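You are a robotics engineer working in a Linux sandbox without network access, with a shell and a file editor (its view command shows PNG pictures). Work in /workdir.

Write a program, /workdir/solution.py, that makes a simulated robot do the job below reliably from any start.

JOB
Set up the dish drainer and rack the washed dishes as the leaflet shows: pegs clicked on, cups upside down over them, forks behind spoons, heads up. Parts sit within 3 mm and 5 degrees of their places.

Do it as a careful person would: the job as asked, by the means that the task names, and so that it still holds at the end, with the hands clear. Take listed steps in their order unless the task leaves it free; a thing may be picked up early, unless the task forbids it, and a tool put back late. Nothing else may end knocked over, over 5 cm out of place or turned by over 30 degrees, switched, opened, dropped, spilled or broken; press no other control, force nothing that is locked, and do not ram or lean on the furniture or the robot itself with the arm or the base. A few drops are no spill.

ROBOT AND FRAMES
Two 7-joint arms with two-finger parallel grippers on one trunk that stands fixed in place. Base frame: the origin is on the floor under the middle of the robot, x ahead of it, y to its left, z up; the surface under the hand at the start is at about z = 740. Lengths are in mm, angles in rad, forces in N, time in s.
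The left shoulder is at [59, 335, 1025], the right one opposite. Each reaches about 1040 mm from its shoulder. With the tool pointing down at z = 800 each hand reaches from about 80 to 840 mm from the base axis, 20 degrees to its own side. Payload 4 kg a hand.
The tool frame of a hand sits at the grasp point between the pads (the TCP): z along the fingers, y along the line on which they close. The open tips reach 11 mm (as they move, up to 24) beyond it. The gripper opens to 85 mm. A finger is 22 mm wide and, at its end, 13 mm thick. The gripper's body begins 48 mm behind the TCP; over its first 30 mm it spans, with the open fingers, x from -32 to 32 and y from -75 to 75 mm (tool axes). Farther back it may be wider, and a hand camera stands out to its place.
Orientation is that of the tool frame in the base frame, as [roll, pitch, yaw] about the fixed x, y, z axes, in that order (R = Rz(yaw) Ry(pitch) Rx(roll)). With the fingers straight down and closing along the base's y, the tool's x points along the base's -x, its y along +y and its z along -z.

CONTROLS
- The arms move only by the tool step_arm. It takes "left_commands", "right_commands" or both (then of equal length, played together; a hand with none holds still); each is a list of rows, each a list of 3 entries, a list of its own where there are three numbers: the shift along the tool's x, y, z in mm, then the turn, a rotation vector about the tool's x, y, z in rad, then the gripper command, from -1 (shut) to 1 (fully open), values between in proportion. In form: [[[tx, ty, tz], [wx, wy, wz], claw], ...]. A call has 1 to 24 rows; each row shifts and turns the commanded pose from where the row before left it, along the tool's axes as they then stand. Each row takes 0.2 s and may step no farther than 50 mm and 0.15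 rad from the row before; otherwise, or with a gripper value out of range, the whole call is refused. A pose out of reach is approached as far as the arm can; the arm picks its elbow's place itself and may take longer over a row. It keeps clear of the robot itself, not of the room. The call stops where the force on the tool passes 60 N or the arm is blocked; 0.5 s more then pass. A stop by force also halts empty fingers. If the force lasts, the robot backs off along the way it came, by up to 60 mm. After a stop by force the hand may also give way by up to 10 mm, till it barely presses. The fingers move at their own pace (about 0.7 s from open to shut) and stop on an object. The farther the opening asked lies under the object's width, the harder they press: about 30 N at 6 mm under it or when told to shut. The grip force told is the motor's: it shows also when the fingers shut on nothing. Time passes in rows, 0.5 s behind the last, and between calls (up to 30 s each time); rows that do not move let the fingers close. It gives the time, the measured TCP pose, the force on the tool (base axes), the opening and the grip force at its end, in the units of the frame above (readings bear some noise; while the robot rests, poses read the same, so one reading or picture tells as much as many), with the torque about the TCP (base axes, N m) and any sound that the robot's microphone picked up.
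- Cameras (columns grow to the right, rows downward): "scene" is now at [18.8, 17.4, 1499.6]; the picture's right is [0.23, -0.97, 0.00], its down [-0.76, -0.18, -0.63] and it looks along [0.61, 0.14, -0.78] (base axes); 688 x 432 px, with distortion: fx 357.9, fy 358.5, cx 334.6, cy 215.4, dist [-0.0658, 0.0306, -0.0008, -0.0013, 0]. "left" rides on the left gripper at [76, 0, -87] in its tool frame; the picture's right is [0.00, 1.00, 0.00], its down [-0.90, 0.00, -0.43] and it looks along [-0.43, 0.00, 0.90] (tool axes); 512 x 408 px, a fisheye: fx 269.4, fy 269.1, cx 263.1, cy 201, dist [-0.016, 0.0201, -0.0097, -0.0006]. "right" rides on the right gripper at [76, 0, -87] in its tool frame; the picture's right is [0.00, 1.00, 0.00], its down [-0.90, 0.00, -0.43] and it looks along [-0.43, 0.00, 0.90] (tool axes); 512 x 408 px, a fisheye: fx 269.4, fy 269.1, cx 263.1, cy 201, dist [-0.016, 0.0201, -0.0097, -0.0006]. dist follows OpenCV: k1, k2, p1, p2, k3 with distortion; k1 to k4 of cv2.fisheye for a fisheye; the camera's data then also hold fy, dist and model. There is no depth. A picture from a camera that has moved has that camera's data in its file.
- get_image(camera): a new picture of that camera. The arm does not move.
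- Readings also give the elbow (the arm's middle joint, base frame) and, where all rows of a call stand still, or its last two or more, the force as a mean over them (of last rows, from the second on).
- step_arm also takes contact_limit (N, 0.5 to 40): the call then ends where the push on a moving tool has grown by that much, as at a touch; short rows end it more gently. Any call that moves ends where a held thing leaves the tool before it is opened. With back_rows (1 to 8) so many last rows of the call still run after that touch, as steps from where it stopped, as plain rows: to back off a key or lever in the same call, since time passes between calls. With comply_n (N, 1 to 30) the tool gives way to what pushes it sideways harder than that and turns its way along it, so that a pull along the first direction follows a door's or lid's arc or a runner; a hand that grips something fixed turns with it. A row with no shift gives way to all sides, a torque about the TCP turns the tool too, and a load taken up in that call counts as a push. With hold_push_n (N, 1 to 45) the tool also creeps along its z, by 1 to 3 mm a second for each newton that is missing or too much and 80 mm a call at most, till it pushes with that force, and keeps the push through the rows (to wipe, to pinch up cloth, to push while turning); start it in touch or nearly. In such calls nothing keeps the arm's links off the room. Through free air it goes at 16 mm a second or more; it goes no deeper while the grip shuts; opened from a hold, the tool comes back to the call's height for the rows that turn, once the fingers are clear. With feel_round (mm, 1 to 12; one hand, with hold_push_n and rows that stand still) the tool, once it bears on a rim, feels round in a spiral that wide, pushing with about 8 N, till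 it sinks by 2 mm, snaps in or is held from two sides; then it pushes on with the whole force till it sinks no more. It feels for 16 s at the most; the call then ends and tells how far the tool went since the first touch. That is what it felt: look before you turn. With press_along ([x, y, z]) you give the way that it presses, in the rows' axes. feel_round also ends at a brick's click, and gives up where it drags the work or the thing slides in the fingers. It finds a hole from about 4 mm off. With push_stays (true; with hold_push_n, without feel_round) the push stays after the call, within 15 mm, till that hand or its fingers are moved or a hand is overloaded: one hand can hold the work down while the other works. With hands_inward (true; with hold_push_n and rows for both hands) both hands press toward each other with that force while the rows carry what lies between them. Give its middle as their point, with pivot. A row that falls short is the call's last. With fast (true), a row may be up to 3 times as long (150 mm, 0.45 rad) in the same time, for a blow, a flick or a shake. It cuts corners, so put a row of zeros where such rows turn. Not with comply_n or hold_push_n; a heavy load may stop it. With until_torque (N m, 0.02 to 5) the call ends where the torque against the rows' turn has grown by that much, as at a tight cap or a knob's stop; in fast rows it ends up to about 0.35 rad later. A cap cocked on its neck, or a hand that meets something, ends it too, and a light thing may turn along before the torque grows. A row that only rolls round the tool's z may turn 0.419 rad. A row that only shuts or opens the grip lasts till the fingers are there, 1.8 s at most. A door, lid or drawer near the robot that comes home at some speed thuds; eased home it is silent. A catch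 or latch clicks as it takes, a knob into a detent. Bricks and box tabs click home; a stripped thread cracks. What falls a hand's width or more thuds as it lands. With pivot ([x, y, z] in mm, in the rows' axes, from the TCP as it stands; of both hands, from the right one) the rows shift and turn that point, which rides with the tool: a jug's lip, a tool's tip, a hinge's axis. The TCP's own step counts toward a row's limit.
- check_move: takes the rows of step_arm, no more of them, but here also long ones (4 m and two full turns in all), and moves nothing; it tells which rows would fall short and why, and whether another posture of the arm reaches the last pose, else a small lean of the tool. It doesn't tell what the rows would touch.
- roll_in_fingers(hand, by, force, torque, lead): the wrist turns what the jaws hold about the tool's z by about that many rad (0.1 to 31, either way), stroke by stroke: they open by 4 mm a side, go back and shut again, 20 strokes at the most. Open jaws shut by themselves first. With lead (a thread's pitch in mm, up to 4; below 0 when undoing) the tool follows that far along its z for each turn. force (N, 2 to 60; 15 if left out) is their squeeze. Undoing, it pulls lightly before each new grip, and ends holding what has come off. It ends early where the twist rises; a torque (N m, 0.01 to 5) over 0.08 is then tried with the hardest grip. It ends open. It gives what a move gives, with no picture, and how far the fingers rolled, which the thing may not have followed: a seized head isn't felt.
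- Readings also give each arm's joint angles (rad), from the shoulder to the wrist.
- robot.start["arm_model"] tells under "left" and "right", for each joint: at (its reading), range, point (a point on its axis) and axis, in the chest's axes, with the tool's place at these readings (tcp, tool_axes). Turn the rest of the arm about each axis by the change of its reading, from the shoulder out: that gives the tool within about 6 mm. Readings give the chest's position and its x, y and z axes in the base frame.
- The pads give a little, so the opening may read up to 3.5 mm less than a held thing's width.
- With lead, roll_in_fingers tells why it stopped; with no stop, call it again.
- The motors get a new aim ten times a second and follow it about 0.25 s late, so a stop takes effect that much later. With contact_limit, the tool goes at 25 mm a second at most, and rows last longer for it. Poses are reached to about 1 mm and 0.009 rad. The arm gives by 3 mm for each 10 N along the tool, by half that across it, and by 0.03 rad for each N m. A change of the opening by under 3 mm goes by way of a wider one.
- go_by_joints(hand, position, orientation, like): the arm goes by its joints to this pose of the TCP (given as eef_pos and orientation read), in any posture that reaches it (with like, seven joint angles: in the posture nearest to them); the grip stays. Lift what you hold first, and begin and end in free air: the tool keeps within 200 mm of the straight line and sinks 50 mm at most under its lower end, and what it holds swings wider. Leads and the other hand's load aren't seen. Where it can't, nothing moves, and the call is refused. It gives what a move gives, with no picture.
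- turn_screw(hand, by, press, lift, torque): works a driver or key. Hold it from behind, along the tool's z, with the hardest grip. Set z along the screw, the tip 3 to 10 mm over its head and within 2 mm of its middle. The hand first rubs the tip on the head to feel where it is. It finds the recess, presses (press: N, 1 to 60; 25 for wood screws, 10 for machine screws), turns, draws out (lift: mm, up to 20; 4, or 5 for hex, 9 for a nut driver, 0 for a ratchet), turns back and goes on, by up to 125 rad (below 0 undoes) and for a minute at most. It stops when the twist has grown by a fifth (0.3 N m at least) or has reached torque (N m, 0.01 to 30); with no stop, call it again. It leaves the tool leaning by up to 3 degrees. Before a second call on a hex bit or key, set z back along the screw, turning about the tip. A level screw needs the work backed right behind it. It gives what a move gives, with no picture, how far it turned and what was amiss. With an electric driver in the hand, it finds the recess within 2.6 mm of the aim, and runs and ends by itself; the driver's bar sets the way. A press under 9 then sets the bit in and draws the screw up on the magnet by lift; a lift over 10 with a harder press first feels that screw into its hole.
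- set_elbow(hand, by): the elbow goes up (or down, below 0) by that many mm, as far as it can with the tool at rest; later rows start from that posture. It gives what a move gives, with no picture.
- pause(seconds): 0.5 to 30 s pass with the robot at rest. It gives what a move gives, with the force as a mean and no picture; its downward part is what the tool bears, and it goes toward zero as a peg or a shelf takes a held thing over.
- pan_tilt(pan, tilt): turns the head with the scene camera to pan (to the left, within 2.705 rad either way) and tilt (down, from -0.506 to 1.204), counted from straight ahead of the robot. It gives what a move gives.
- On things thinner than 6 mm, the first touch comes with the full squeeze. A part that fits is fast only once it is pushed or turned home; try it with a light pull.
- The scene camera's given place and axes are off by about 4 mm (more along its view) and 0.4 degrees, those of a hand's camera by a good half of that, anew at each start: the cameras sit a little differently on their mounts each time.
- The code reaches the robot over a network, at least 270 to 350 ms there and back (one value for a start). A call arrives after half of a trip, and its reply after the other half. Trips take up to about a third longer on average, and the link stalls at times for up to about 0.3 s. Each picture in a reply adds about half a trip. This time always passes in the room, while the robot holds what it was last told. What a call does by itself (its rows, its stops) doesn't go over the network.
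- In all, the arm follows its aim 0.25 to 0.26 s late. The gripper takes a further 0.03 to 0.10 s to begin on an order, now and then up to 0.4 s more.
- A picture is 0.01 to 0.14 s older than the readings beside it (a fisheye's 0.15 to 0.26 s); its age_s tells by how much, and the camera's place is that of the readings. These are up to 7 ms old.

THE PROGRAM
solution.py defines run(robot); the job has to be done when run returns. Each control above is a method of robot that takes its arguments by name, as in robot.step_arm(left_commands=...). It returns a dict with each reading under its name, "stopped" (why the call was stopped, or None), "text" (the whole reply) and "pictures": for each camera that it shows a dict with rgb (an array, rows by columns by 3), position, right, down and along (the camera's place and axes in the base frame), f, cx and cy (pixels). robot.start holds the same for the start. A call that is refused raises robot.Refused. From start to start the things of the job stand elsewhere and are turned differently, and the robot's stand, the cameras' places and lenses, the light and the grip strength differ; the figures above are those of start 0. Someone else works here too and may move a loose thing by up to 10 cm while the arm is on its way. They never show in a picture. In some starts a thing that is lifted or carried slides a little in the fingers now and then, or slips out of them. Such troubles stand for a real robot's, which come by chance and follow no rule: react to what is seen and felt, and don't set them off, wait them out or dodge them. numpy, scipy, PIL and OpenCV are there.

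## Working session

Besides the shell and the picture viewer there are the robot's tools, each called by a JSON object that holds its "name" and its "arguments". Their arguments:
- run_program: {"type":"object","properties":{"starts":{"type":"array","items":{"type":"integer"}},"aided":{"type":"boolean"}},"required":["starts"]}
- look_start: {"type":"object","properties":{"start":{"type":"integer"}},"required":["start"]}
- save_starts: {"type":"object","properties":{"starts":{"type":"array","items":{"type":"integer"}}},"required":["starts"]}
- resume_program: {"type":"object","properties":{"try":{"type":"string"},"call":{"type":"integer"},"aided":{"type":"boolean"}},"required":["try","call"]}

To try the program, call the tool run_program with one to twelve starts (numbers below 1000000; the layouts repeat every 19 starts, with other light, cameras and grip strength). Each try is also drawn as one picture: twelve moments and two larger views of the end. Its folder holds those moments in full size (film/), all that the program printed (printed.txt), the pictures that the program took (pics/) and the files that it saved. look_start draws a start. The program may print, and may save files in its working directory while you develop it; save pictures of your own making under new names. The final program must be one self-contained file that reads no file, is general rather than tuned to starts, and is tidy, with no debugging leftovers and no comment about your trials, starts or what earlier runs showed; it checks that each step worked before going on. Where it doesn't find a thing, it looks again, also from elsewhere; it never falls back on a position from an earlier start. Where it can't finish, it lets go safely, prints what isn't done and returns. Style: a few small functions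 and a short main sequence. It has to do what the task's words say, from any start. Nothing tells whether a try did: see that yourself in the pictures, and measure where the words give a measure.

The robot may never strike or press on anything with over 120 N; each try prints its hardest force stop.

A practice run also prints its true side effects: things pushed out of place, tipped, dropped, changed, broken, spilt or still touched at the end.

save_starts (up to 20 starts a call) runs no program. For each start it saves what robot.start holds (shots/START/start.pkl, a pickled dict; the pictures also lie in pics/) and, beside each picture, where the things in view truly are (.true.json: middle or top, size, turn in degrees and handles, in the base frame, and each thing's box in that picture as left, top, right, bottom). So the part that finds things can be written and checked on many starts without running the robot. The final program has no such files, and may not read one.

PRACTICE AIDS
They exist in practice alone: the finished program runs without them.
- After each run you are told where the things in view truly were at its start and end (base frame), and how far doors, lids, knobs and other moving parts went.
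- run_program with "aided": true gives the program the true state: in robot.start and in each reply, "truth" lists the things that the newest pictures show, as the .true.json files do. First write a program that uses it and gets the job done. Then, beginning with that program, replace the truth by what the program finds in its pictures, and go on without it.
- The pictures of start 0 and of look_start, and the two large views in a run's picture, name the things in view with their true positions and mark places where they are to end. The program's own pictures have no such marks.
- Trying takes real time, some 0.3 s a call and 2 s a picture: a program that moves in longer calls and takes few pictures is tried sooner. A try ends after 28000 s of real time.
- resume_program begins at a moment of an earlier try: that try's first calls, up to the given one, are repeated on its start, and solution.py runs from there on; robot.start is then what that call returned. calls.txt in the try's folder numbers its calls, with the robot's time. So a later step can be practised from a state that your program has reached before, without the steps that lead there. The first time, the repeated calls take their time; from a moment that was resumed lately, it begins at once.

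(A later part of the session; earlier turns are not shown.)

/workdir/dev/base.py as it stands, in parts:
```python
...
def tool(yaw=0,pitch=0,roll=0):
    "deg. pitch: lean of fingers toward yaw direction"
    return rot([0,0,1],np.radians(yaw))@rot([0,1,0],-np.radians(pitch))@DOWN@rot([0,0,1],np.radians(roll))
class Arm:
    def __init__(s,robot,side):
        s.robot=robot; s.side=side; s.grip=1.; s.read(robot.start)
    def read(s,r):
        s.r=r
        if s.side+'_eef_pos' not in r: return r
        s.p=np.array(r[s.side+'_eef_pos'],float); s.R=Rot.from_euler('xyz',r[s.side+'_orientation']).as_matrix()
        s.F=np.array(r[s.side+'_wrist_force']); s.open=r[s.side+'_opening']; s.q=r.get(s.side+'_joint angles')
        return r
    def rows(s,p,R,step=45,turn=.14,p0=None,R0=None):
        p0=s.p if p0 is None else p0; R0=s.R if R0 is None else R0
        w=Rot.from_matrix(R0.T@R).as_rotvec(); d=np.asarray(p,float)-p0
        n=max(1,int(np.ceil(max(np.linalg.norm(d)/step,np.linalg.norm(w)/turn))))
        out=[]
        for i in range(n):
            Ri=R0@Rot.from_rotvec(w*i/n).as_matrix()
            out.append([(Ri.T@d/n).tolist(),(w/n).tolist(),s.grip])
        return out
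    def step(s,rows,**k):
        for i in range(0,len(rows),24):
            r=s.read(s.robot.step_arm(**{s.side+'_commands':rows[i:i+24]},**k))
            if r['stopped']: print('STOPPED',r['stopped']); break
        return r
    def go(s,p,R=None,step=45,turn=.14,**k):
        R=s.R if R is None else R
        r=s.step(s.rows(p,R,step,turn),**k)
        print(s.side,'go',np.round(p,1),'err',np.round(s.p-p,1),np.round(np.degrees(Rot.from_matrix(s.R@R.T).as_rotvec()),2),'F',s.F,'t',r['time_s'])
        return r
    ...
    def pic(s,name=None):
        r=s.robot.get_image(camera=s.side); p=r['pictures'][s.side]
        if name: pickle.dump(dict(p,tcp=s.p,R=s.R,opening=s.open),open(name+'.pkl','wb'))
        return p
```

{"name": "run_program", "arguments": {"starts": [7], "aided": true}}

```text
start 7: the program ran to its end; ended at 32 s after 23 calls; force stops 0; side effects: none; picture: runs/003_start7/film.png
truly, at the start (base frame, mm): dish drainer middle [491.0, 30.0, 752.0], turned -92.0 degrees; plate rack middle [307.0, 118.0, 778.0], turned -91.0 degrees; small plate middle [321.0, 290.0, 752.0], turned -95.0 degrees; small plate middle [329.0, 464.0, 752.0], turned -97.0 degrees; small plate middle [521.0, 309.0, 752.0], turned -152.0 degrees; small plate middle [562.0, 527.0, 752.0], turned 13.0 degrees; juice cup middle [490.0, -196.0, 776.0], turned -80.0 degrees; juice cup middle [483.0, -302.0, 776.0], turned -100.0 degrees; juice cup middle [486.0, -427.0, 776.0], turned -91.0 degrees; juice cup middle [646.0, -324.0, 776.0], turned -97.0 degrees; cutlery holder middle [627.0, -216.0, 779.0], turned 59.0 degrees; fork middle [328.0, -246.0, 758.0], turned 93.0 degrees; fork middle [335.0, -371.0, 758.0], turned 93.0 degrees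; fork middle [337.0, -413.0, 758.0], turned 93.0 degrees; spoon middle [330.0, -287.0, 758.0], turned 93.0 degrees; spoon middle [332.0, -329.0, 758.0], turned 93.0 degrees
truly, at the end (base frame, mm): dish drainer middle [491.0, 30.0, 752.0], turned -92.0 degrees; plate rack middle [307.0, 118.0, 778.0], turned -91.0 degrees; small plate middle [321.0, 290.0, 752.0], turned -95.0 degrees; small plate middle [329.0, 464.0, 752.0], turned -97.0 degrees; small plate middle [521.0, 309.0, 752.0], turned -152.0 degrees; small plate middle [562.0, 527.0, 752.0], turned 13.0 degrees; juice cup middle [490.0, -196.0, 776.0], turned -80.0 degrees; juice cup middle [483.0, -302.0, 776.0], turned -100.0 degrees; juice cup middle [486.0, -427.0, 776.0], turned -91.0 degrees; juice cup middle [646.0, -324.0, 776.0], turned -97.0 degrees; cutlery holder middle [627.0, -216.0, 779.0], turned 59.0 degrees; fork middle [328.0, -246.0, 758.0], turned 93.0 degrees; fork middle [335.0, -371.0, 758.0], turned 93.0 degrees; fork middle [337.0, -413.0, 758.0], turned 93.0 degrees; spoon middle [330.0, -287.0, 758.0], turned 93.0 degrees; spoon middle [332.0, -329.0, 758.0], turned 93.0 degrees
left go [ 450  130 1000] err [-1.1  0.1 -0.1] [-0.21  0.11  0.03] F [0.1 0.1 0.8] t 1.6
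dict_keys(['stopped', 'text', 'time_s', 'left_eef_pos', 'left_orientation', 'left_wrist_force', 'left_wrist_torque', 'left_opening', 'left_grip_force', 'left_joint angles', 'left_elbow', 'right_eef_pos', 'right_orientation', 'right_wrist_force', 'right_wrist_torque', 'right_opening', 'right_grip_force', 'right_joint angles', 'right_elbow', "left joints allow a turn about the tool's z of", 'chest position', 'chest axes', 'head pan, tilt', 'truth', 'pictures']) time_s: 1.6
left_eef_pos: [448.9, 130.1, 999.9]
left_orientation: [-3.138, -0.002, -3.141]
left_wrist_force: [0.1, 0.1, 0.8]
left_wrist_torque: [0.04, -0.01, -0.01]
left_opening: 85.3
left_grip_force: 0.0
left_joint angles: [0.515, 0.346, 0.065, 1.587, -0.028, 1.21, 2.697]
left_elbow: [188.3, 264.8, 1419.6]
right_eef_pos: [458.5, -427.5, 1027.5]
right_orientation: [3.14, 0.0, -3.142]
right_wrist_force: [-0.4, 0.1, 1.1]
right_wrist_torque: [0.01, 0.01, 0.0]
right_opening: 85.1
right_grip_force: 0.2
right_joint angles: [0.426, 0.34, 0.925, 1.632, -0.281, 1.311, -2.597]
right_elbow: [192.8, -274.0, 1422.1]
left joints allow a turn about the tool's z of: [0.524, -6.283]
chest position: [-0.0, -0.1, 1024.7]
chest axes: [[1.0, 0.0, 0.0], [0.0, 1.0, 0.0], [0.0, 0.0, 1.0]]
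head pan, tilt: [0.119, 1.066] dict_keys([])
dict_keys(['stopped', 'text', 'taken', 'truth', 'pictures']) taken
left go [560 130 960] err [0.7 0.7 1. ] [-0.06  0.08  0.26] F [-0.6 -0.1  0. ] t 4.5
left go [620 130 960] err [ 2.3 -0.3  0.4] [ 0.06 -0.09 -0.14] F [ 0.1 -0.5  0.2] t 6.5
left go [630 210 990] err [-3.  -1.   0.5] [-0.02 -0.21 -0.4 ] F [-0.6 -1.1  0. ] t 8.4
left go [630  50 990] err [ 2.5  1.9 -3.5] [0.43 0.02 0.34] F [ 0.1 -0.1  0.1] t 10.6
left go [620  50 900] err [0.6 1.7 2.5] [-0.23  0.08  0.15] F [ 0.1 -1.2  0.7] t 12.6
left go [620 210 900] err [ 0.4 -1.3  0.3] [-0.23  0.08 -0.19] F [-0.5  0.   0.3] t 14.8
left go [500 130 960] err [-1.3 -2.3 -2.7] [ 0.38 -0.17 -0.09] F [ 0.4 -0.2 -0.4] t 20.1
left go [480 100 860] err [-0.1 -0.1  1.6] [-0.2   0.03  0.06] F [-0.1  0.2 -0.5] t 22.4
left go [480 -30 860] err [-0.1  2.2  0.9] [0.03 0.08 0.02] F [ 0.1 -0.2  0. ] t 25.3
left go [310 120 880] err [ 2.  -4.6  0.4] [0.09 0.08 0.01] F [ 0.5 -0.5  0.1] t 28.8
left go [310 -20 840] err [-1.9 -0.3 -2.1] [0.32 0.2  0.04] F [-0.9  0.4  0.4] t 31.2
```

```bash
cd /workdir; ls runs/003_start7 runs/003_start7/pics | head -70; cat runs/003_start7/calls.txt | head -30; cat > dev/cam.py <<'E'
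import numpy as np,cv2,pickle
def proj(p,P):
    d=np.asarray(P,float)-p['position']
    x,y,z=d@p['right'],d@p['down'],d@p['along']
    k=p['dist']
    if p['model']=='fisheye':
        r=np.hypot(x,y); t=np.arctan2(r,z); td=t*(1+k[0]*t**2+k[1]*t**4+k[2]*t**6+k[3]*t**8)
        s=td/np.maximum(r,1e-9); u,v=x*s,y*s
    else:
        x,y=x/z,y/z; r2=x*x+y*y; s=1+k[0]*r2+k[1]*r2**2+k[4]*r2**3
        u=x*s+2*k[2]*x*y+k[3]*(r2+2*x*x); v=y*s+k[2]*(r2+2*y*y)+2*k[3]*x*y
    return np.stack([u*p['f']+p['cx'],v*p['fy']+p['cy']],-1)
def ray(p,uv):
    uv=np.asarray(uv,float); K=np.array([[p['f'],0,p['cx']],[0,p['fy'],p['cy']],[0,0,1]])
    q=uv.reshape(-1,1,2)
    n=cv2.fisheye.undistortPoints(q,K,np.array(p['dist'])) if p['model']=='fisheye' else cv2.undistortPoints(q,K,np.array(p['dist']))
    n=n.reshape(-1,2); d=n[:,:1]*p['right']+n[:,1:]*p['down']+p['along']
    return (d/np.linalg.norm(d,axis=1,keepdims=True)).reshape(uv.shape[:-1]+(3,))
def onz(p,uv,z):
    d=ray(p,uv); return p['position']+d*((z-p['position'][2])/d[...,2])[...,None]
def tri(ps,uvs):
    A=np.zeros((3,3));b=np.zeros(3)
    for p,uv in zip(ps,uvs):
        d=ray(p,uv); M=np.eye(3)-np.outer(d,d); A+=M; b+=M@p['position']
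    return np.linalg.solve(A,b)
def load(f): return pickle.load(open(f,'rb'))
def save(f,im): cv2.imwrite(f,np.ascontiguousarray(im[...,::-1]))
def up(im,s=2): return cv2.resize(im,None,fx=s,fy=s,interpolation=cv2.INTER_CUBIC)
def grid(ims,n):
    ims=list(ims)
    while len(ims)%n: ims.append(ims[0]*0)
    return np.vstack([np.hstack(ims[i:i+n]) for i in range(0,len(ims),n)])
def ortho(p,c,half,z,res,yaw=0):
    a,b=np.meshgrid(np.arange(half[0],-half[0],-res),np.arange(half[1],-half[1],-res),indexing='ij')
    cs,sn=np.cos(np.radians(yaw)),np.sin(np.radians(yaw))
    uv=proj(p,np.stack([c[0]+a*cs-b*sn,c[1]+a*sn+b*cs,a*0+z],-1)).astype(np.float32)
    return cv2.remap(p['rgb'],uv[...,0],uv[...,1],cv2.INTER_CUBIC)
E
python3 -c "
import sys;sys.path.insert(0,'dev')
from cam import *
import glob
d=glob.glob('runs/003_start7/**/a.pkl',recursive=True)[0][:-5];print(d)
save('out/a.png',grid([up(load(d+n+'.pkl')['rgb'][::-1,::-1],1.5) for n in 'abcdef'],2))
"
```

```text
runs/003_start7:
a.pkl
b.pkl
c.pkl
calls.txt
d.pkl
e.pkl
f.pkl
film
film.png
g.pkl
h.pkl
i.pkl
j.pkl
pics
printed.txt
solution.py

runs/003_start7/pics:
000_left.json
000_left.png
000_right.json
000_right.png
000_scene.json
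000_scene.png
002_left.json
002_left.png
004_left.json
004_left.png
007_left.json
007_left.png
009_left.json
009_left.png
011_left.json
011_left.png
014_left.json
014_left.png
016_left.json
016_left.png
020_left.json
020_left.png
023_left.json
023_left.png
025_left.json
025_left.png
028_left.json
028_left.png
1 1.6 s step_arm
2 2.0 s get_image
3 4.5 s step_arm
4 4.9 s get_image
5 6.5 s step_arm
6 6.8 s get_image
7 8.4 s step_arm
8 8.8 s get_image
9 10.6 s step_arm
10 11.1 s get_image
11 12.6 s step_arm
12 12.9 s get_image
13 14.8 s step_arm
14 15.3 s get_image
15 20.1 s step_arm
16 22.4 s step_arm
17 22.8 s get_image
18 25.3 s step_arm
19 25.8 s get_image
20 28.8 s step_arm
21 29.3 s get_image
22 31.2 s step_arm
23 31.6 s get_image
runs/003_start7/
```

View /workdir/out/a.png

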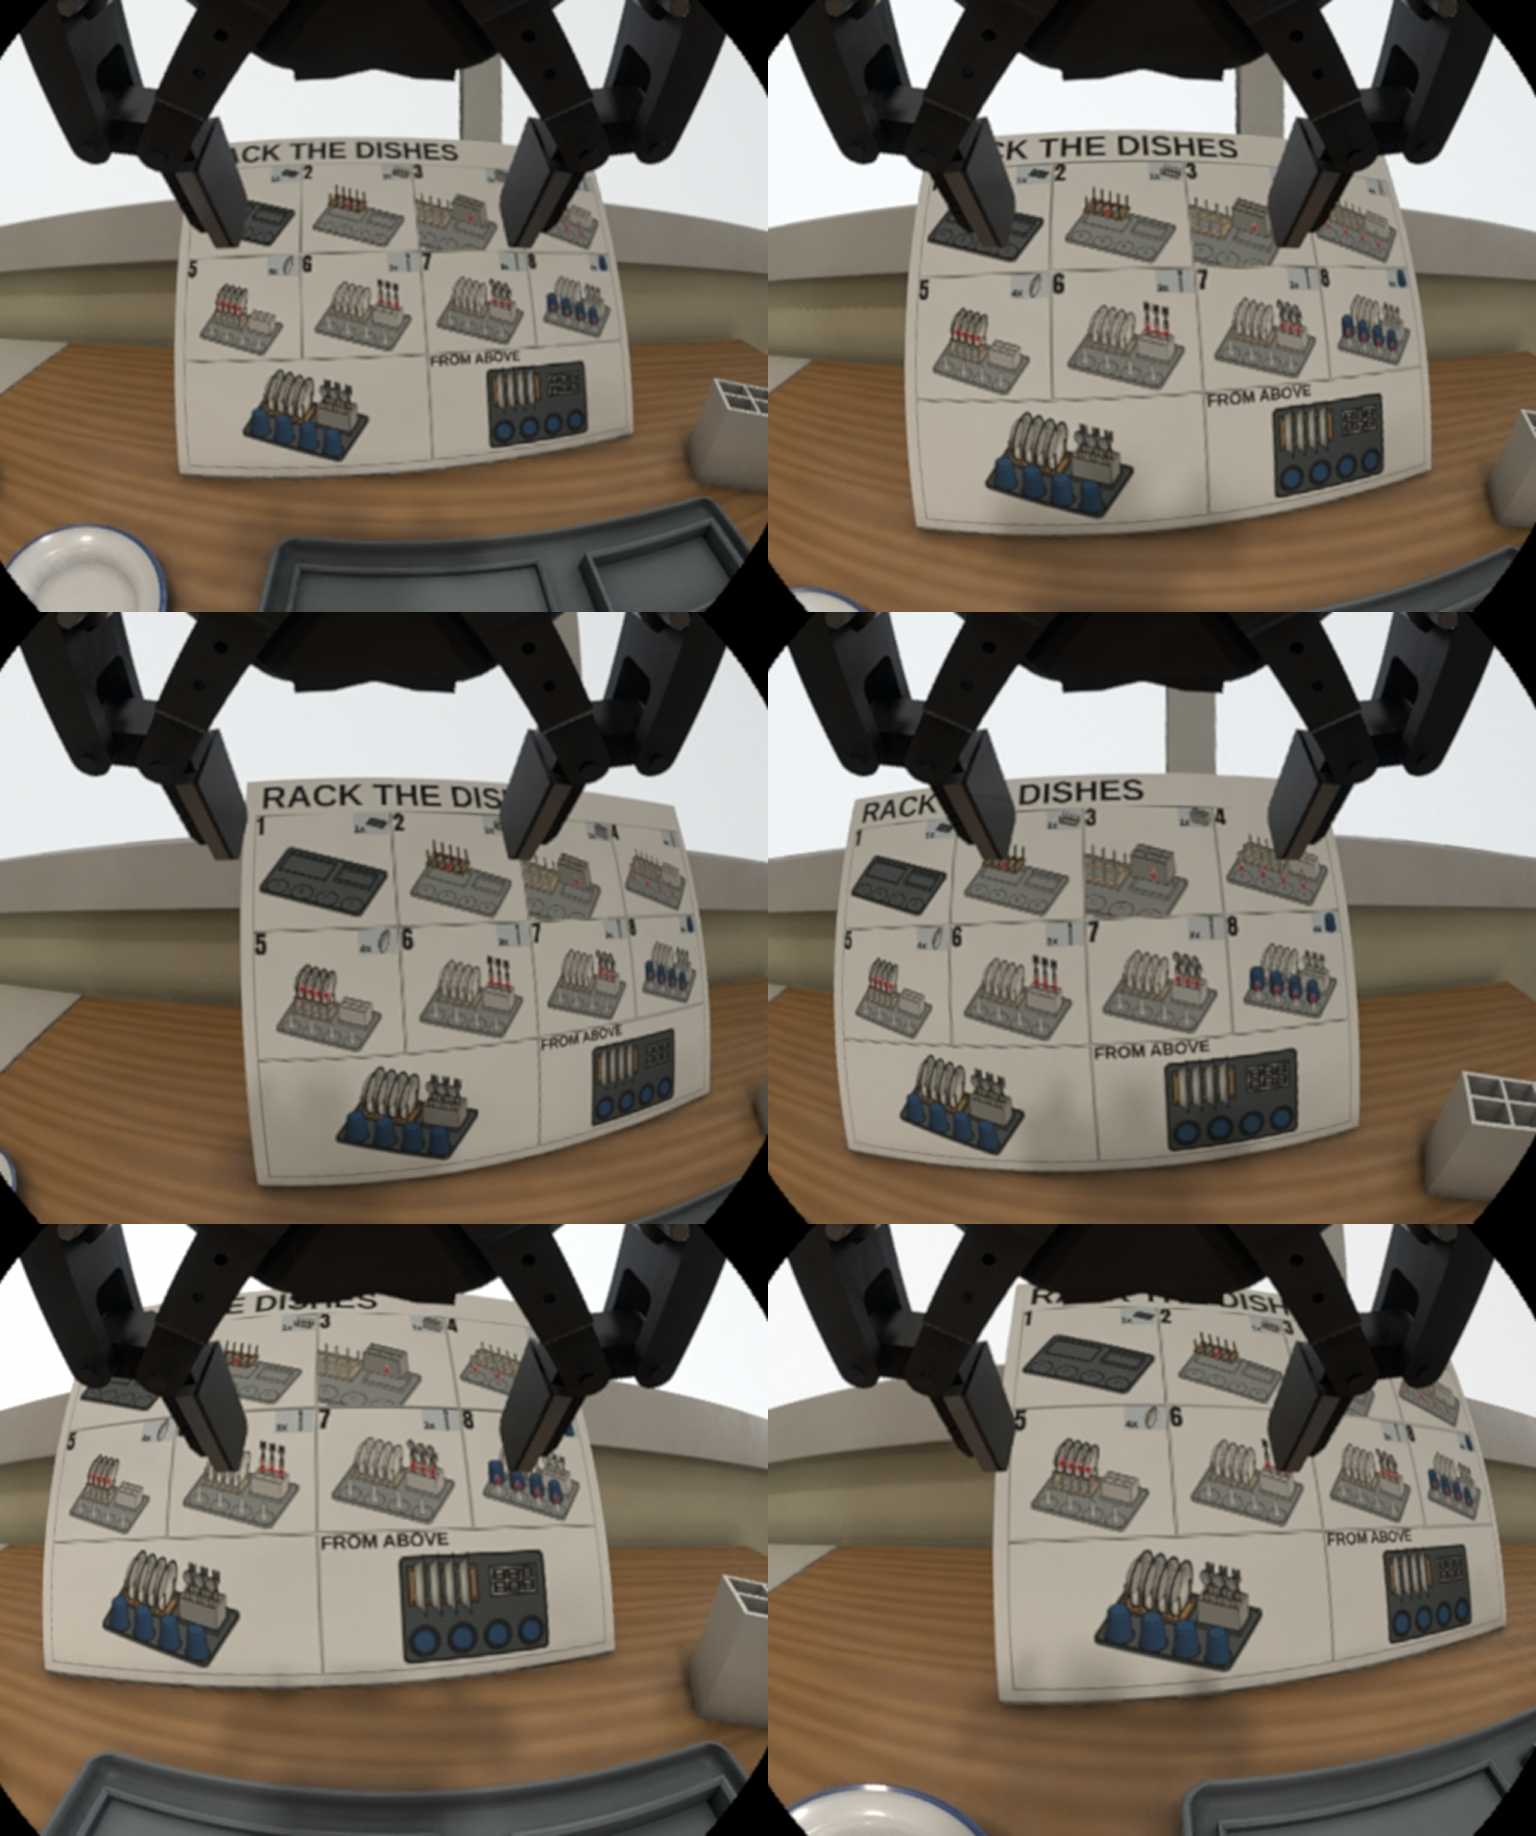

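```bash
cd /workdir; python3 -c "
import sys;sys.path.insert(0,'dev')
from cam import *
d='runs/003_start7/'
save('out/a.png',grid([up(load(d+n+'.pkl')['rgb'][::-1,::-1],1.5) for n in 'ghij'],2))
"; cat runs/003_start7/pics/028_left.json
```

```text
{"position": [249.9, -21.3, 936.5], "right": [-0.0004, 1.0, 0.0022], "down": [0.964, -0.0002, 0.266], "along": [0.266, 0.0022, -0.964], "f": 269.4, "cx": 263.1, "cy": 201.0, "fy": 269.1, "dist": [-0.016, 0.0201, -0.0097, -0.0006], "model": "fisheye", "age_s": 0.164}
```

View /workdir/out/a.png

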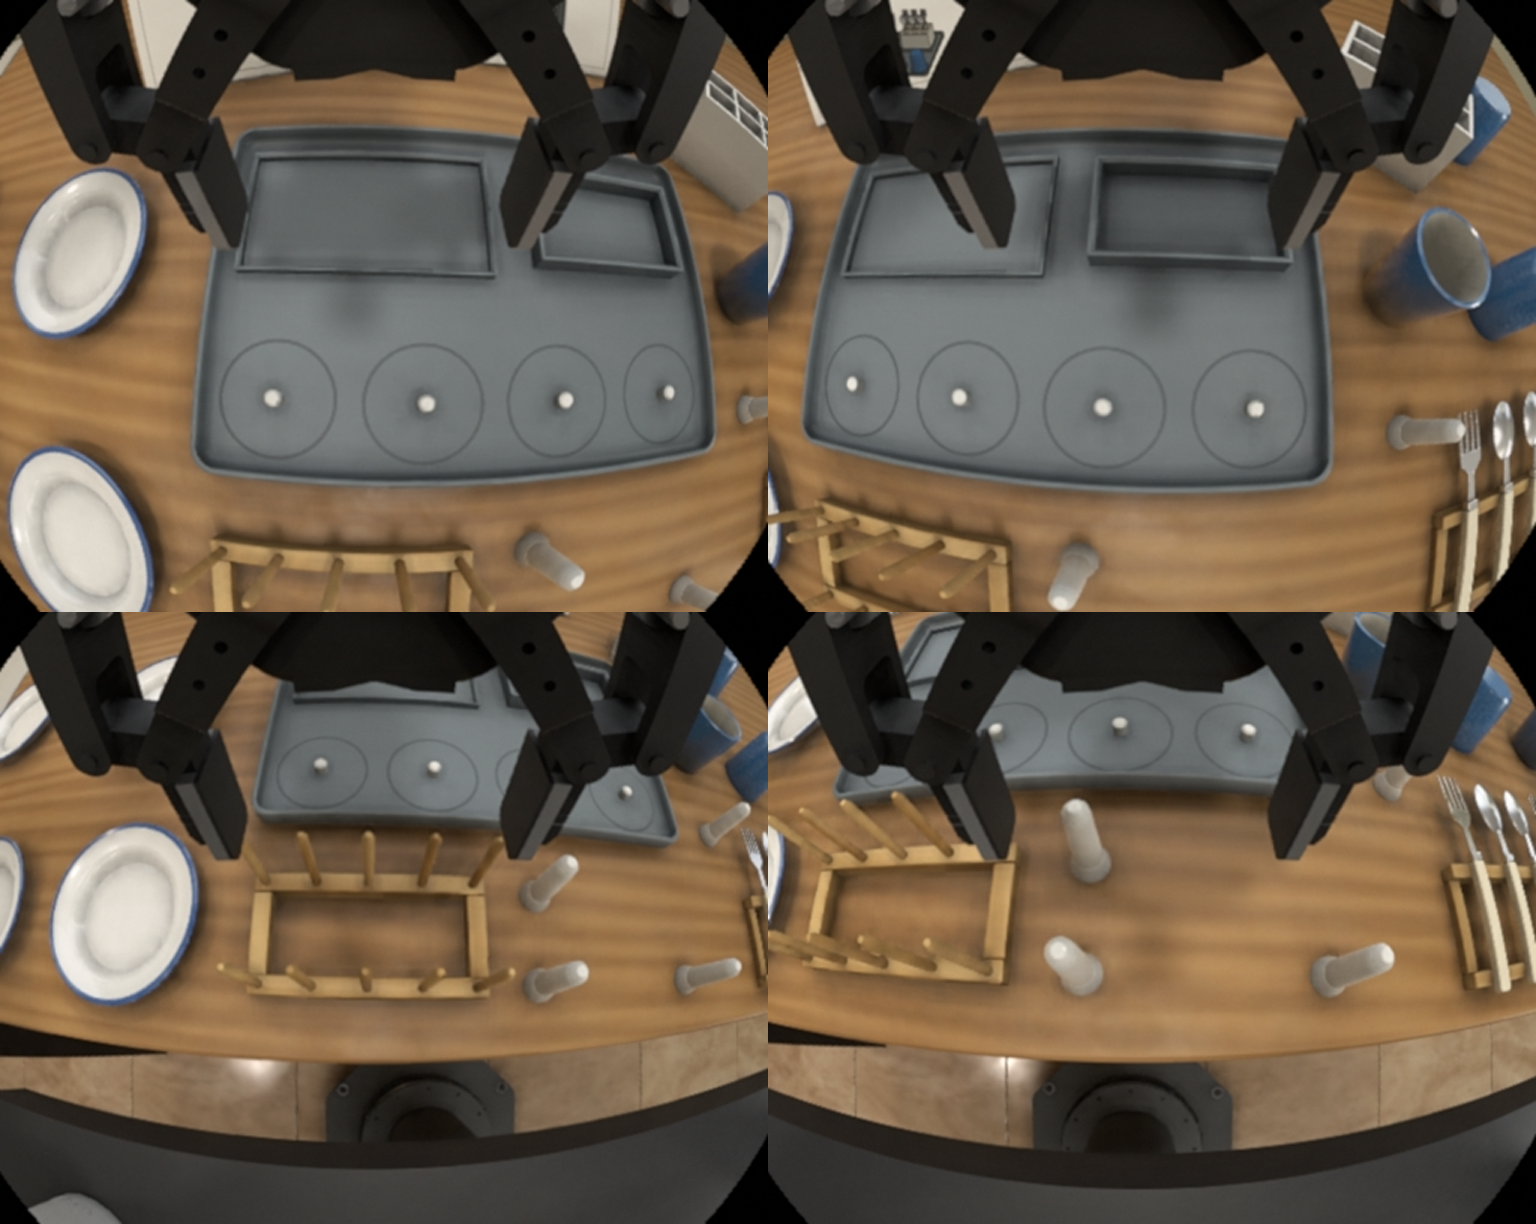

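```bash
cd /workdir; python3 -c "
import sys;sys.path.insert(0,'dev')
from cam import *
d='runs/003_start7/'
P={n:load(d+n+'.pkl') for n in 'abcdefghij'}
def px(n,x,y,names='abcdef'):
    i=names.index(n); x-=768*(i%2); y-=612*(i//2)
    return (511-((x+.5)/1.5-.5),407-((y+.5)/1.5-.5))
def T(l,names='abcdef'): return tri([P[a[0]] for a in l],[px(*a,names) for a in l]).round(1)
print('BL',T([('c',258,1185),('d',850,1149),('e',44,1668),('f',1001,1702)]))
print('BR',T([('c',709,1092),('d',1359,1127),('e',615,1648),('f',1506,1625)]))
print('TL',T([('c',248,782),('d',855,799),('f',1014,1287)]))
N='ghij'
for l in [[('g',272,397),('h',852,384),('i',321,764)],[('g',427,403),('h',959,397),('i',434,767),('j',996,729)],[('g',566,400),('h',1103,407),('j',1120,722)],[('g',669,392),('h',1256,408),('j',1249,729)]]: print('stud',T(l,N))
print('peg',T([('g',575,579),('h',1061,600),('i',568,862),('j',1074,807)],N))
print('peg',T([('i',579,972),('j',1057,951)],N))
print('peg',T([('i',736,967),('j',1387,955)],N))
print('dowel',T([('g',175,590),('i',245,848)],N),T([('i',368,834),('j',801,811)],N),T([('i',437,836),('j',845,804)],N),T([('i',502,842),('j',896,796)],N))
print('dowel',T([('i',364,971),('j',808,937)],N),T([('i',440,972),('j',863,940)],N),T([('i',511,971),('j',928,943)],N))
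"
```

```text
BL [672.4 288.9 744.8]
BR [ 716.6 -129.5  743.4]
TL [ 827.   307.4 1003.7]
stud [431.  151.2 751.4]
stud [428.9  71.3 751.1]
stud [427.   -8.9 751.9]
stud [425.3 -88.9 751.4]
peg [338.8   6.3 792.7]
peg [278.2   9.6 792.7]
peg [ 275.  -125.2  789.9]
dowel [340.1 180.3 804.7] [326.6 116.8 835.7] [325.9  89.4 835.6] [324.1  62.8 836.8]
dowel [277.9 118.3 811.3] [277.6  86.  809.6] [277.2  54.1 810.1]
```

```bash
cd /workdir; python3 - <<'E'
s=open('dev/base.py').read()
s=s.replace("s.grip=1.; s.read(robot.start)","s.grip=1.; s.read(robot.start); s.cp,s.cR=s.p.copy(),s.R.copy()")
s=s.replace("p0=s.p if p0 is None else p0; R0=s.R if R0 is None else R0","p0=s.cp if p0 is None else p0; R0=s.cR if R0 is None else R0")
s=s.replace("""            if r['stopped']: print('STOPPED',r['stopped']); break
""","""            for d,w,g in rows[i:i+24]:
                s.cp=s.cp+s.cR@d; s.cR=s.cR@Rot.from_rotvec(w).as_matrix()
            if r['stopped']:
                print('STOPPED',r['stopped']); s.cp,s.cR=s.p.copy(),s.R.copy(); break
""")
s=s.replace("R=s.R if R is None else R\n        r=s.step","R=s.cR if R is None else R\n        r=s.step")
s+='''    def still(s,n=1):
        r=s.step([[[0,0,0],[0,0,0],s.grip]]*n)
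        print('   still err',np.round(s.p-s.cp,1),np.round(np.degrees(Rot.from_matrix(s.R@s.cR.T).as_rotvec()),2),'F',s.F); return r
'''
open('dev/base.py','w').write(s)
E
cat > dev/e1.py <<'E'
def run(robot):
    L=Arm(robot,'left'); R=Arm(robot,'right')
    BL=np.array([672.4,288.9,744.8]); u=np.array([44.2,-418.4,0]); u/=np.linalg.norm(u); v=np.array([154.6,18.5,258.9]); v/=np.linalg.norm(v); n=np.cross(u,v)
    L.go([500,130,980],tool(6,30))
    for i,(a,b) in enumerate([(130,110),(130,80),(320,100),(60,200),(160,200),(260,200),(360,200),(360,290),(260,290),(160,290)]):
        L.go(BL+a*u+b*v+35*n,tool(6,58)); L.still(); L.pic(f'l{i}')
    L.go([500,130,980],tool(6,30))
    L.go([450,300,950],tool(0,0))
    L.go([560,309,850],tool(0,0));L.still();L.pic('p0')
    L.go([480,420,820],tool(0,40));L.still();L.pic('p1')
    L.go([500,527,800],tool(0,55));L.still();L.pic('p2')
    L.go([450,300,950],tool(0,0))
    R.go([650,-216,900],tool(-31,-10));R.still();R.pic('h0')
    R.go([627,-216,860],tool(-31,-10));R.still();R.pic('h1')
    R.go([520,-196,860],tool(0,-10));R.still();R.pic('c0')
    R.go([400,-290,830],tool(0,0));R.still();R.pic('c1')
    R.go([330,-290,830],tool(0,0));R.still();R.pic('c2')
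    R.go([360,-200,810],tool(-90,30));R.still();R.pic('c3')
E
cat dev/base.py dev/e1.py > solution.py
```

```text
(no output)
```

{"name": "run_program", "arguments": {"starts": [7]}}

```text
start 7: the program ran to its end; ended at 81 s after 61 calls; force stops 0; side effects: none; picture: runs/004_start7/film.png
truly, at the start (base frame, mm): dish drainer middle [491.0, 30.0, 752.0], turned -92.0 degrees; plate rack middle [307.0, 118.0, 778.0], turned -91.0 degrees; small plate middle [321.0, 290.0, 752.0], turned -95.0 degrees; small plate middle [329.0, 464.0, 752.0], turned -97.0 degrees; small plate middle [521.0, 309.0, 752.0], turned -152.0 degrees; small plate middle [562.0, 527.0, 752.0], turned 13.0 degrees; juice cup middle [490.0, -196.0, 776.0], turned -80.0 degrees; juice cup middle [483.0, -302.0, 776.0], turned -100.0 degrees; juice cup middle [486.0, -427.0, 776.0], turned -91.0 degrees; juice cup middle [646.0, -324.0, 776.0], turned -97.0 degrees; cutlery holder middle [627.0, -216.0, 779.0], turned 59.0 degrees; fork middle [328.0, -246.0, 758.0], turned 93.0 degrees; fork middle [335.0, -371.0, 758.0], turned 93.0 degrees; fork middle [337.0, -413.0, 758.0], turned 93.0 degrees; spoon middle [330.0, -287.0, 758.0], turned 93.0 degrees; spoon middle [332.0, -329.0, 758.0], turned 93.0 degrees
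truly, at the end (base frame, mm): dish drainer middle [491.0, 30.0, 752.0], turned -92.0 degrees; plate rack middle [307.0, 118.0, 778.0], turned -91.0 degrees; small plate middle [321.0, 290.0, 752.0], turned -95.0 degrees; small plate middle [329.0, 464.0, 752.0], turned -97.0 degrees; small plate middle [521.0, 309.0, 752.0], turned -152.0 degrees; small plate middle [562.0, 527.0, 752.0], turned 13.0 degrees; juice cup middle [490.0, -196.0, 776.0], turned -80.0 degrees; juice cup middle [483.0, -302.0, 776.0], turned -100.0 degrees; juice cup middle [486.0, -427.0, 776.0], turned -91.0 degrees; juice cup middle [646.0, -324.0, 776.0], turned -97.0 degrees; cutlery holder middle [627.0, -216.0, 779.0], turned 59.0 degrees; fork middle [328.0, -246.0, 758.0], turned 93.0 degrees; fork middle [335.0, -371.0, 758.0], turned 93.0 degrees; fork middle [337.0, -413.0, 758.0], turned 93.0 degrees; spoon middle [330.0, -287.0, 758.0], turned 93.0 degrees; spoon middle [332.0, -329.0, 758.0], turned 93.0 degrees
 [0.15 0.21 0.38] F [ 0.2 -0.3 -0.3] t 22.6
   still err [-0.3 -0.2 -0.1] [0.09 0.2  0.28] F [ 0.8  0.2 -0.3]
left go [782.7 -60.  934.2] err [ 0.7  0.6 -2.2] [0.2  0.33 0.48] F [-0.4 -0.6  0.2] t 25.8
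   still err [ 0.2  0.  -2. ] [0.09 0.2  0.17] F [ 0.2  0.4 -0.6]
left go [ 828.8  -54.5 1011.4] err [ 2.9  0.  -0.3] [0.07 0.43 0.17] F [-0.4 -0.6 -0.3] t 29.1
   still err [ 2.8  0.  -0.5] [0.09 0.2  0.17] F [ 1.3  0.  -0.6]
left go [ 818.3   44.9 1011.4] err [ 0.1  0.2 -0.3] [0.02 0.02 0.02] F [-0.4  0.2  0.7] t 32.2
   still err [0.2 0.3 0. ] [0.04 0.08 0.07] F [ 0.4 -0.5  0.1]
left go [ 807.8  144.4 1011.4] err [ 0.  -0.3  0.4] [-0.06  0.07  0.03] F [0.7 0.1 0.1] t 35.4
   still err [0.3 0.6 0.6] [0.04 0.08 0.07] F [ 0.7 -0.5 -0.5]
left go [500 130 980] err [-1.1  0.1  0.9] [-0.16 -0.21  0.  ] F [-0.6  0.4 -0.2] t 39.5
left go [450 300 950] err [-0.2 -3.6  2.6] [-0.26 -0.29  0.09] F [ 0.  -0.3 -0.6] t 41.5
left go [560 309 850] err [-1.3 -1.9  1.3] [-0.09 -0.17  0.21] F [-0.4 -0.7 -0.7] t 43.9
   still err [-1.4 -1.9  1.1] [-0.09 -0.17  0.21] F [-0.4  0.4  0.2]
left go [480 420 820] err [0.7 0.4 0.6] [-0.16  0.41 -0.34] F [-0.2 -0.2  0.4] t 48.6
   still err [0.9 0.2 0.8] [-0.16  0.41 -0.34] F [ 0.   0.2 -0.6]
left go [500 527 800] err [ -19.2 -106.8   20.7] [-0.11 15.41 -0.36] F [ 0.8  0.6 -0.5] t 51.6
   still err [ -19.2 -106.8   20.7] [-0.11 15.41 -0.36] F [-0.1 -0.6  0.4]
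left go [450 300 950] err [  20.8 -104.8   27. ] [-0.03 15.3  -0.02] F [0.4 0.4 0.6] t 57.4
right go [ 650 -216  900] err [-27.8 -28.1  18.4] [-0.33 -1.62  4.3 ] F [-0.8  0.2  0.4] t 60.7
   still err [-27.7 -28.3  18.8] [-0.33 -1.62  4.3 ] F [ 0.1 -0.8  0.3]
right go [ 627 -216  860] err [-26.5 -29.8  17.6] [-0.13 -1.73  4.38] F [ 0.3 -0.3 -0.7] t 63.7
   still err [-26.3 -30.   17.8] [-0.33 -1.62  4.3 ] F [ 0.2 -1.2  0.1]
right go [ 520 -196  860] err [-27.8 -39.4  14.7] [ 0.03 -1.69  4.22] F [-0.1  1.   0.5] t 67.3
   still err [-27.6 -39.   14.9] [-0.04 -1.41  4.12] F [ 0.4  0.9 -0.2]
right go [ 400 -290  830] err [-20.  -48.9  13.6] [-0.26 -1.62  4.33] F [ 0.2  0.4 -0.4] t 70.8
   still err [-19.8 -48.6  13.5] [-0.32 -1.39  4.38] F [0.4 0.4 0. ]
right go [ 330 -290  830] err [-18.7 -51.9  11.5] [-0.32 -1.62  4.38] F [ 0.8 -0.2  0.9] t 74.0
   still err [-19.2 -52.2  11.4] [-0.38 -1.51  4.38] F [-0.4  0.6  0. ]
right go [ 360 -200  810] err [-30.5 -74.   15.2] [ 4.71  4.28 25.52] F [ 0.2  0.2 -0.1] t 79.0
   still err [-30.4 -74.1  15.4] [ 4.76  4.3  25.52] F [-0.9 -0.1 -0.5]
```

```bash
cd /workdir; head -20 runs/004_start7/printed.txt; python3 -c "
import sys;sys.path.insert(0,'dev')
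from cam import *
d='runs/004_start7/'
BL=np.array([672.4,288.9,744.8]); u=np.array([44.2,-418.4,0]); u/=np.linalg.norm(u); v=np.array([154.6,18.5,258.9]); v/=np.linalg.norm(v)
ims=[]
for i,(a,b) in zip([1,2,3,4,5,6,7,8,9],[(130,60),(320,55),(60,155),(160,155),(260,155),(360,155),(360,235),(260,235),(160,235)]):
    p=load(d+f'l{i}.pkl')
    B,A=np.meshgrid(np.arange(55,-50,-.22),np.arange(-55,55,.22),indexing='ij')
    uv=proj(p,BL+(a+A)[...,None]*u+(b+B)[...,None]*v).astype(np.float32)
    im=cv2.remap(p['rgb'],uv[...,0],uv[...,1],cv2.INTER_CUBIC)
    ims.append(np.clip(im*1.3,0,255).astype('u1'))
save('out/a.png',grid(ims,3))
"
```

```text
left go [500 130 980] err [ 0.1 -0.3  0. ] [-0.11  0.31  0.06] F [-0.1  0.5  0.8] t 1.8
left go [712.5 163.2 857.1] err [-0.5  0.7  0.7] [0.08 0.31 0.28] F [ 0.  -0.5  0.2] t 4.2
   still err [-0.5  0.8  0.8] [0.09 0.2  0.17] F [ 0.8 -0.8  0.3]
left go [697.2 161.4 831.4] err [-2.   1.8  1.4] [0.13 0.09 0.22] F [ 0.4 -1.2  1.1] t 7.0
   still err [-1.9  1.5  1.2] [0.09 0.2  0.28] F [ 0.5 -0.4  0.9]
left go [727.4 -26.4 848.5] err [-1.   2.5  1.7] [0.17 0.32 0.37] F [-0.6  1.3 -0.3] t 10.6
   still err [-1.1  2.1  1.9] [0.09 0.2  0.17] F [ 0.2 -0.3  0.7]
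left go [751.2 238.3 934.2] err [-1.6 -2.8  0.4] [0.09 0.2  0.28] F [-0.7 -0.3 -0.3] t 15.3
   still err [-1.7 -1.4  0.4] [0.09 0.2  0.28] F [ 0.4  0.5 -0.3]
left go [761.7 138.9 934.2] err [-1.4  1.5  1.2] [0.15 0.21 0.38] F [-0.4  1.  -0.8] t 19.3
   still err [-1.4  0.9  1.3] [0.09 0.2  0.28] F [-0.2  0.1 -0.2]
left go [772.2  39.4 934.2] err [-0.1 -0.4 -0.2] [0.15 0.21 0.38] F [ 0.2 -0.3 -0.3] t 22.6
   still err [-0.3 -0.2 -0.1] [0.09 0.2  0.28] F [ 0.8  0.2 -0.3]
left go [782.7 -60.  934.2] err [ 0.7  0.6 -2.2] [0.2  0.33 0.48] F [-0.4 -0.6  0.2] t 25.8
   still err [ 0.2  0.  -2. ] [0.09 0.2  0.17] F [ 0.2  0.4 -0.6]
left go [ 828.8  -54.5 1011.4] err [ 2.9  0.  -0.3] [0.07 0.43 0.17] F [-0.4 -0.6 -0.3] t 29.1
   still err [ 2.8  0.  -0.5] [0.09 0.2  0.17] F [ 1.3  0.  -0.6]
left go [ 818.3   44.9 1011.4] err [ 0.1  0.2 -0.3] [0.02 0.02 0.02] F [-0.4  0.2  0.7] t 32.2
   still err [0.2 0.3 0. ] [0.04 0.08 0.07] F [ 0.4 -0.5  0.1]
left go [ 807.8  144.4 1011.4] err [ 0.  -0.3  0.4] [-0.06  0.07  0.03] F [0.7 0.1 0.1] t 35.4
```

View /workdir/out/a.png

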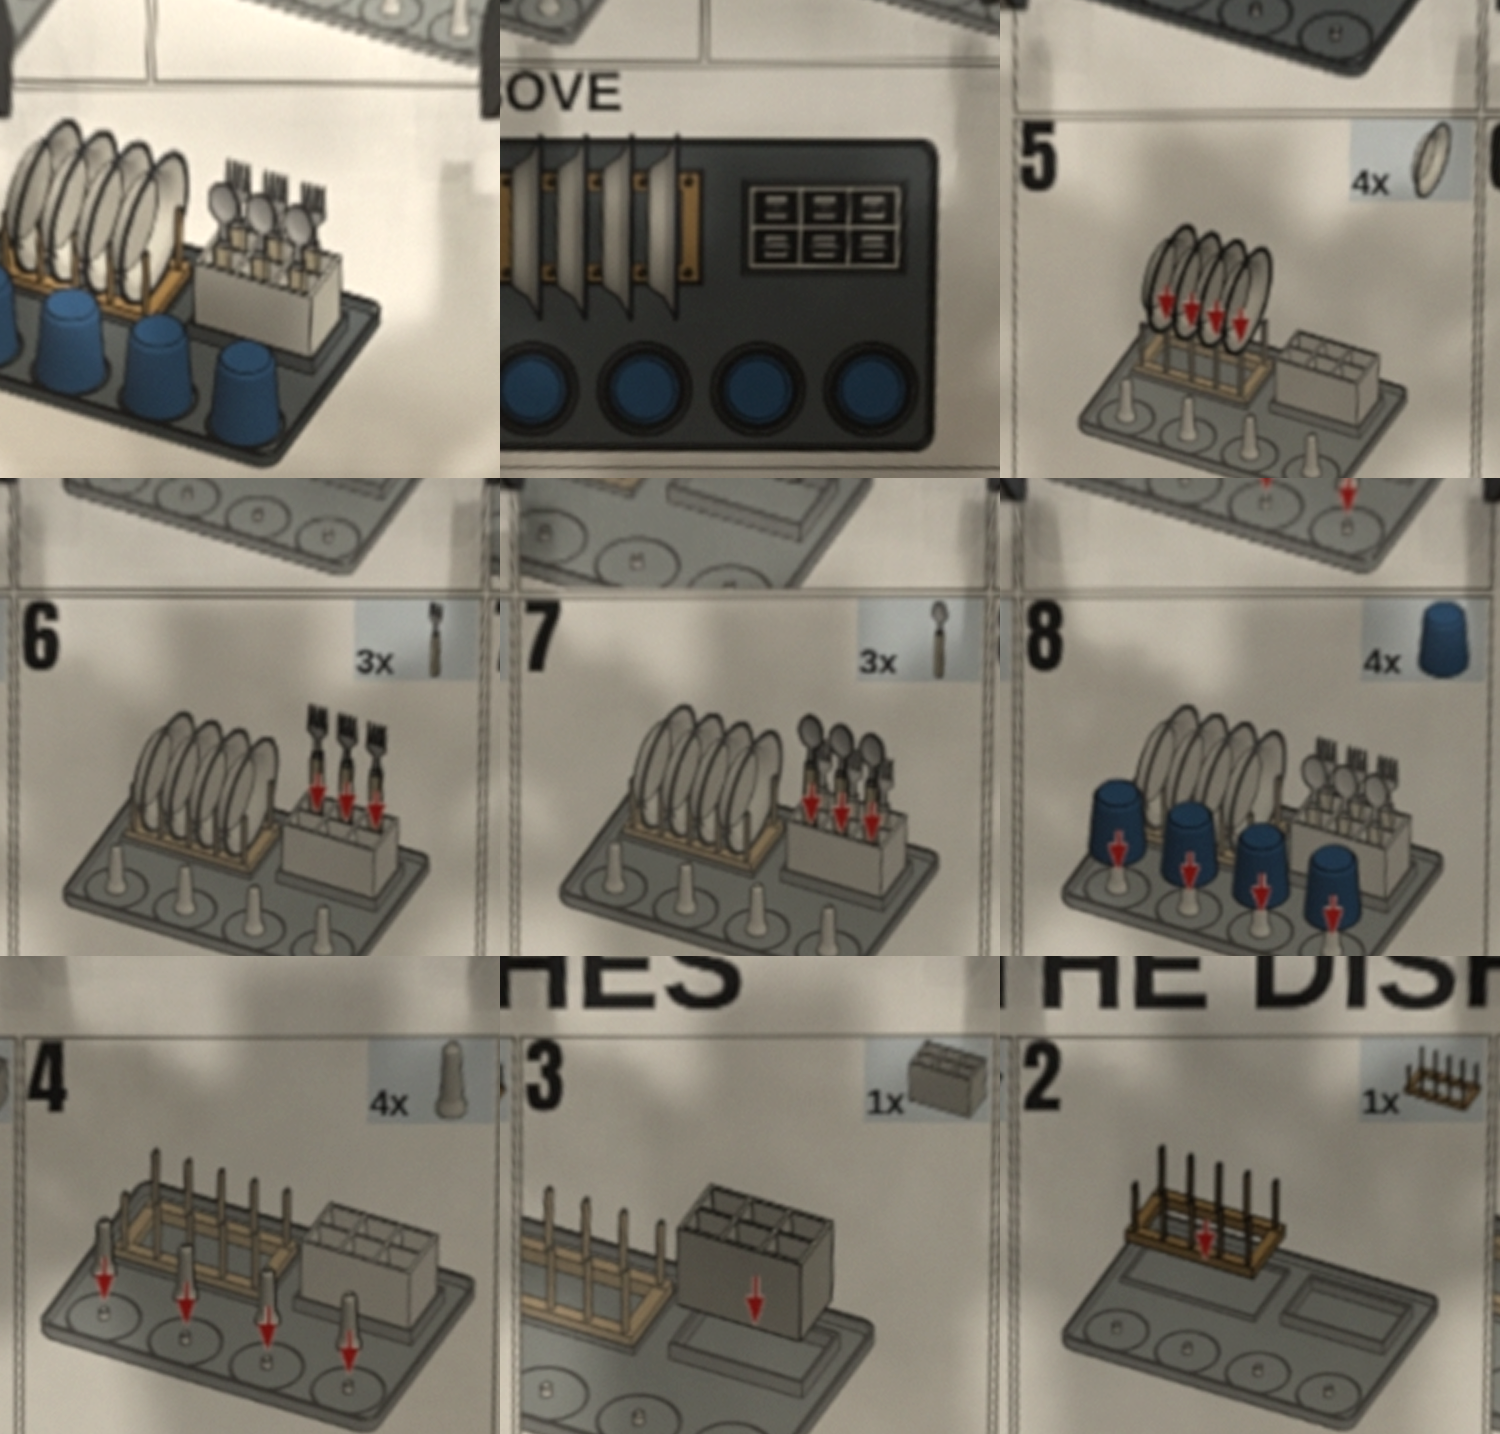

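```bash
cd /workdir; python3 -c "
import sys;sys.path.insert(0,'dev')
from cam import *
d='runs/004_start7/'
save('out/a.png',grid([up(load(d+n+'.pkl')['rgb'][::-1,::-1],1.5) for n in ['p0','p1','h1','c0','c1','c3']],2))
"
```

```text
(no output)
```

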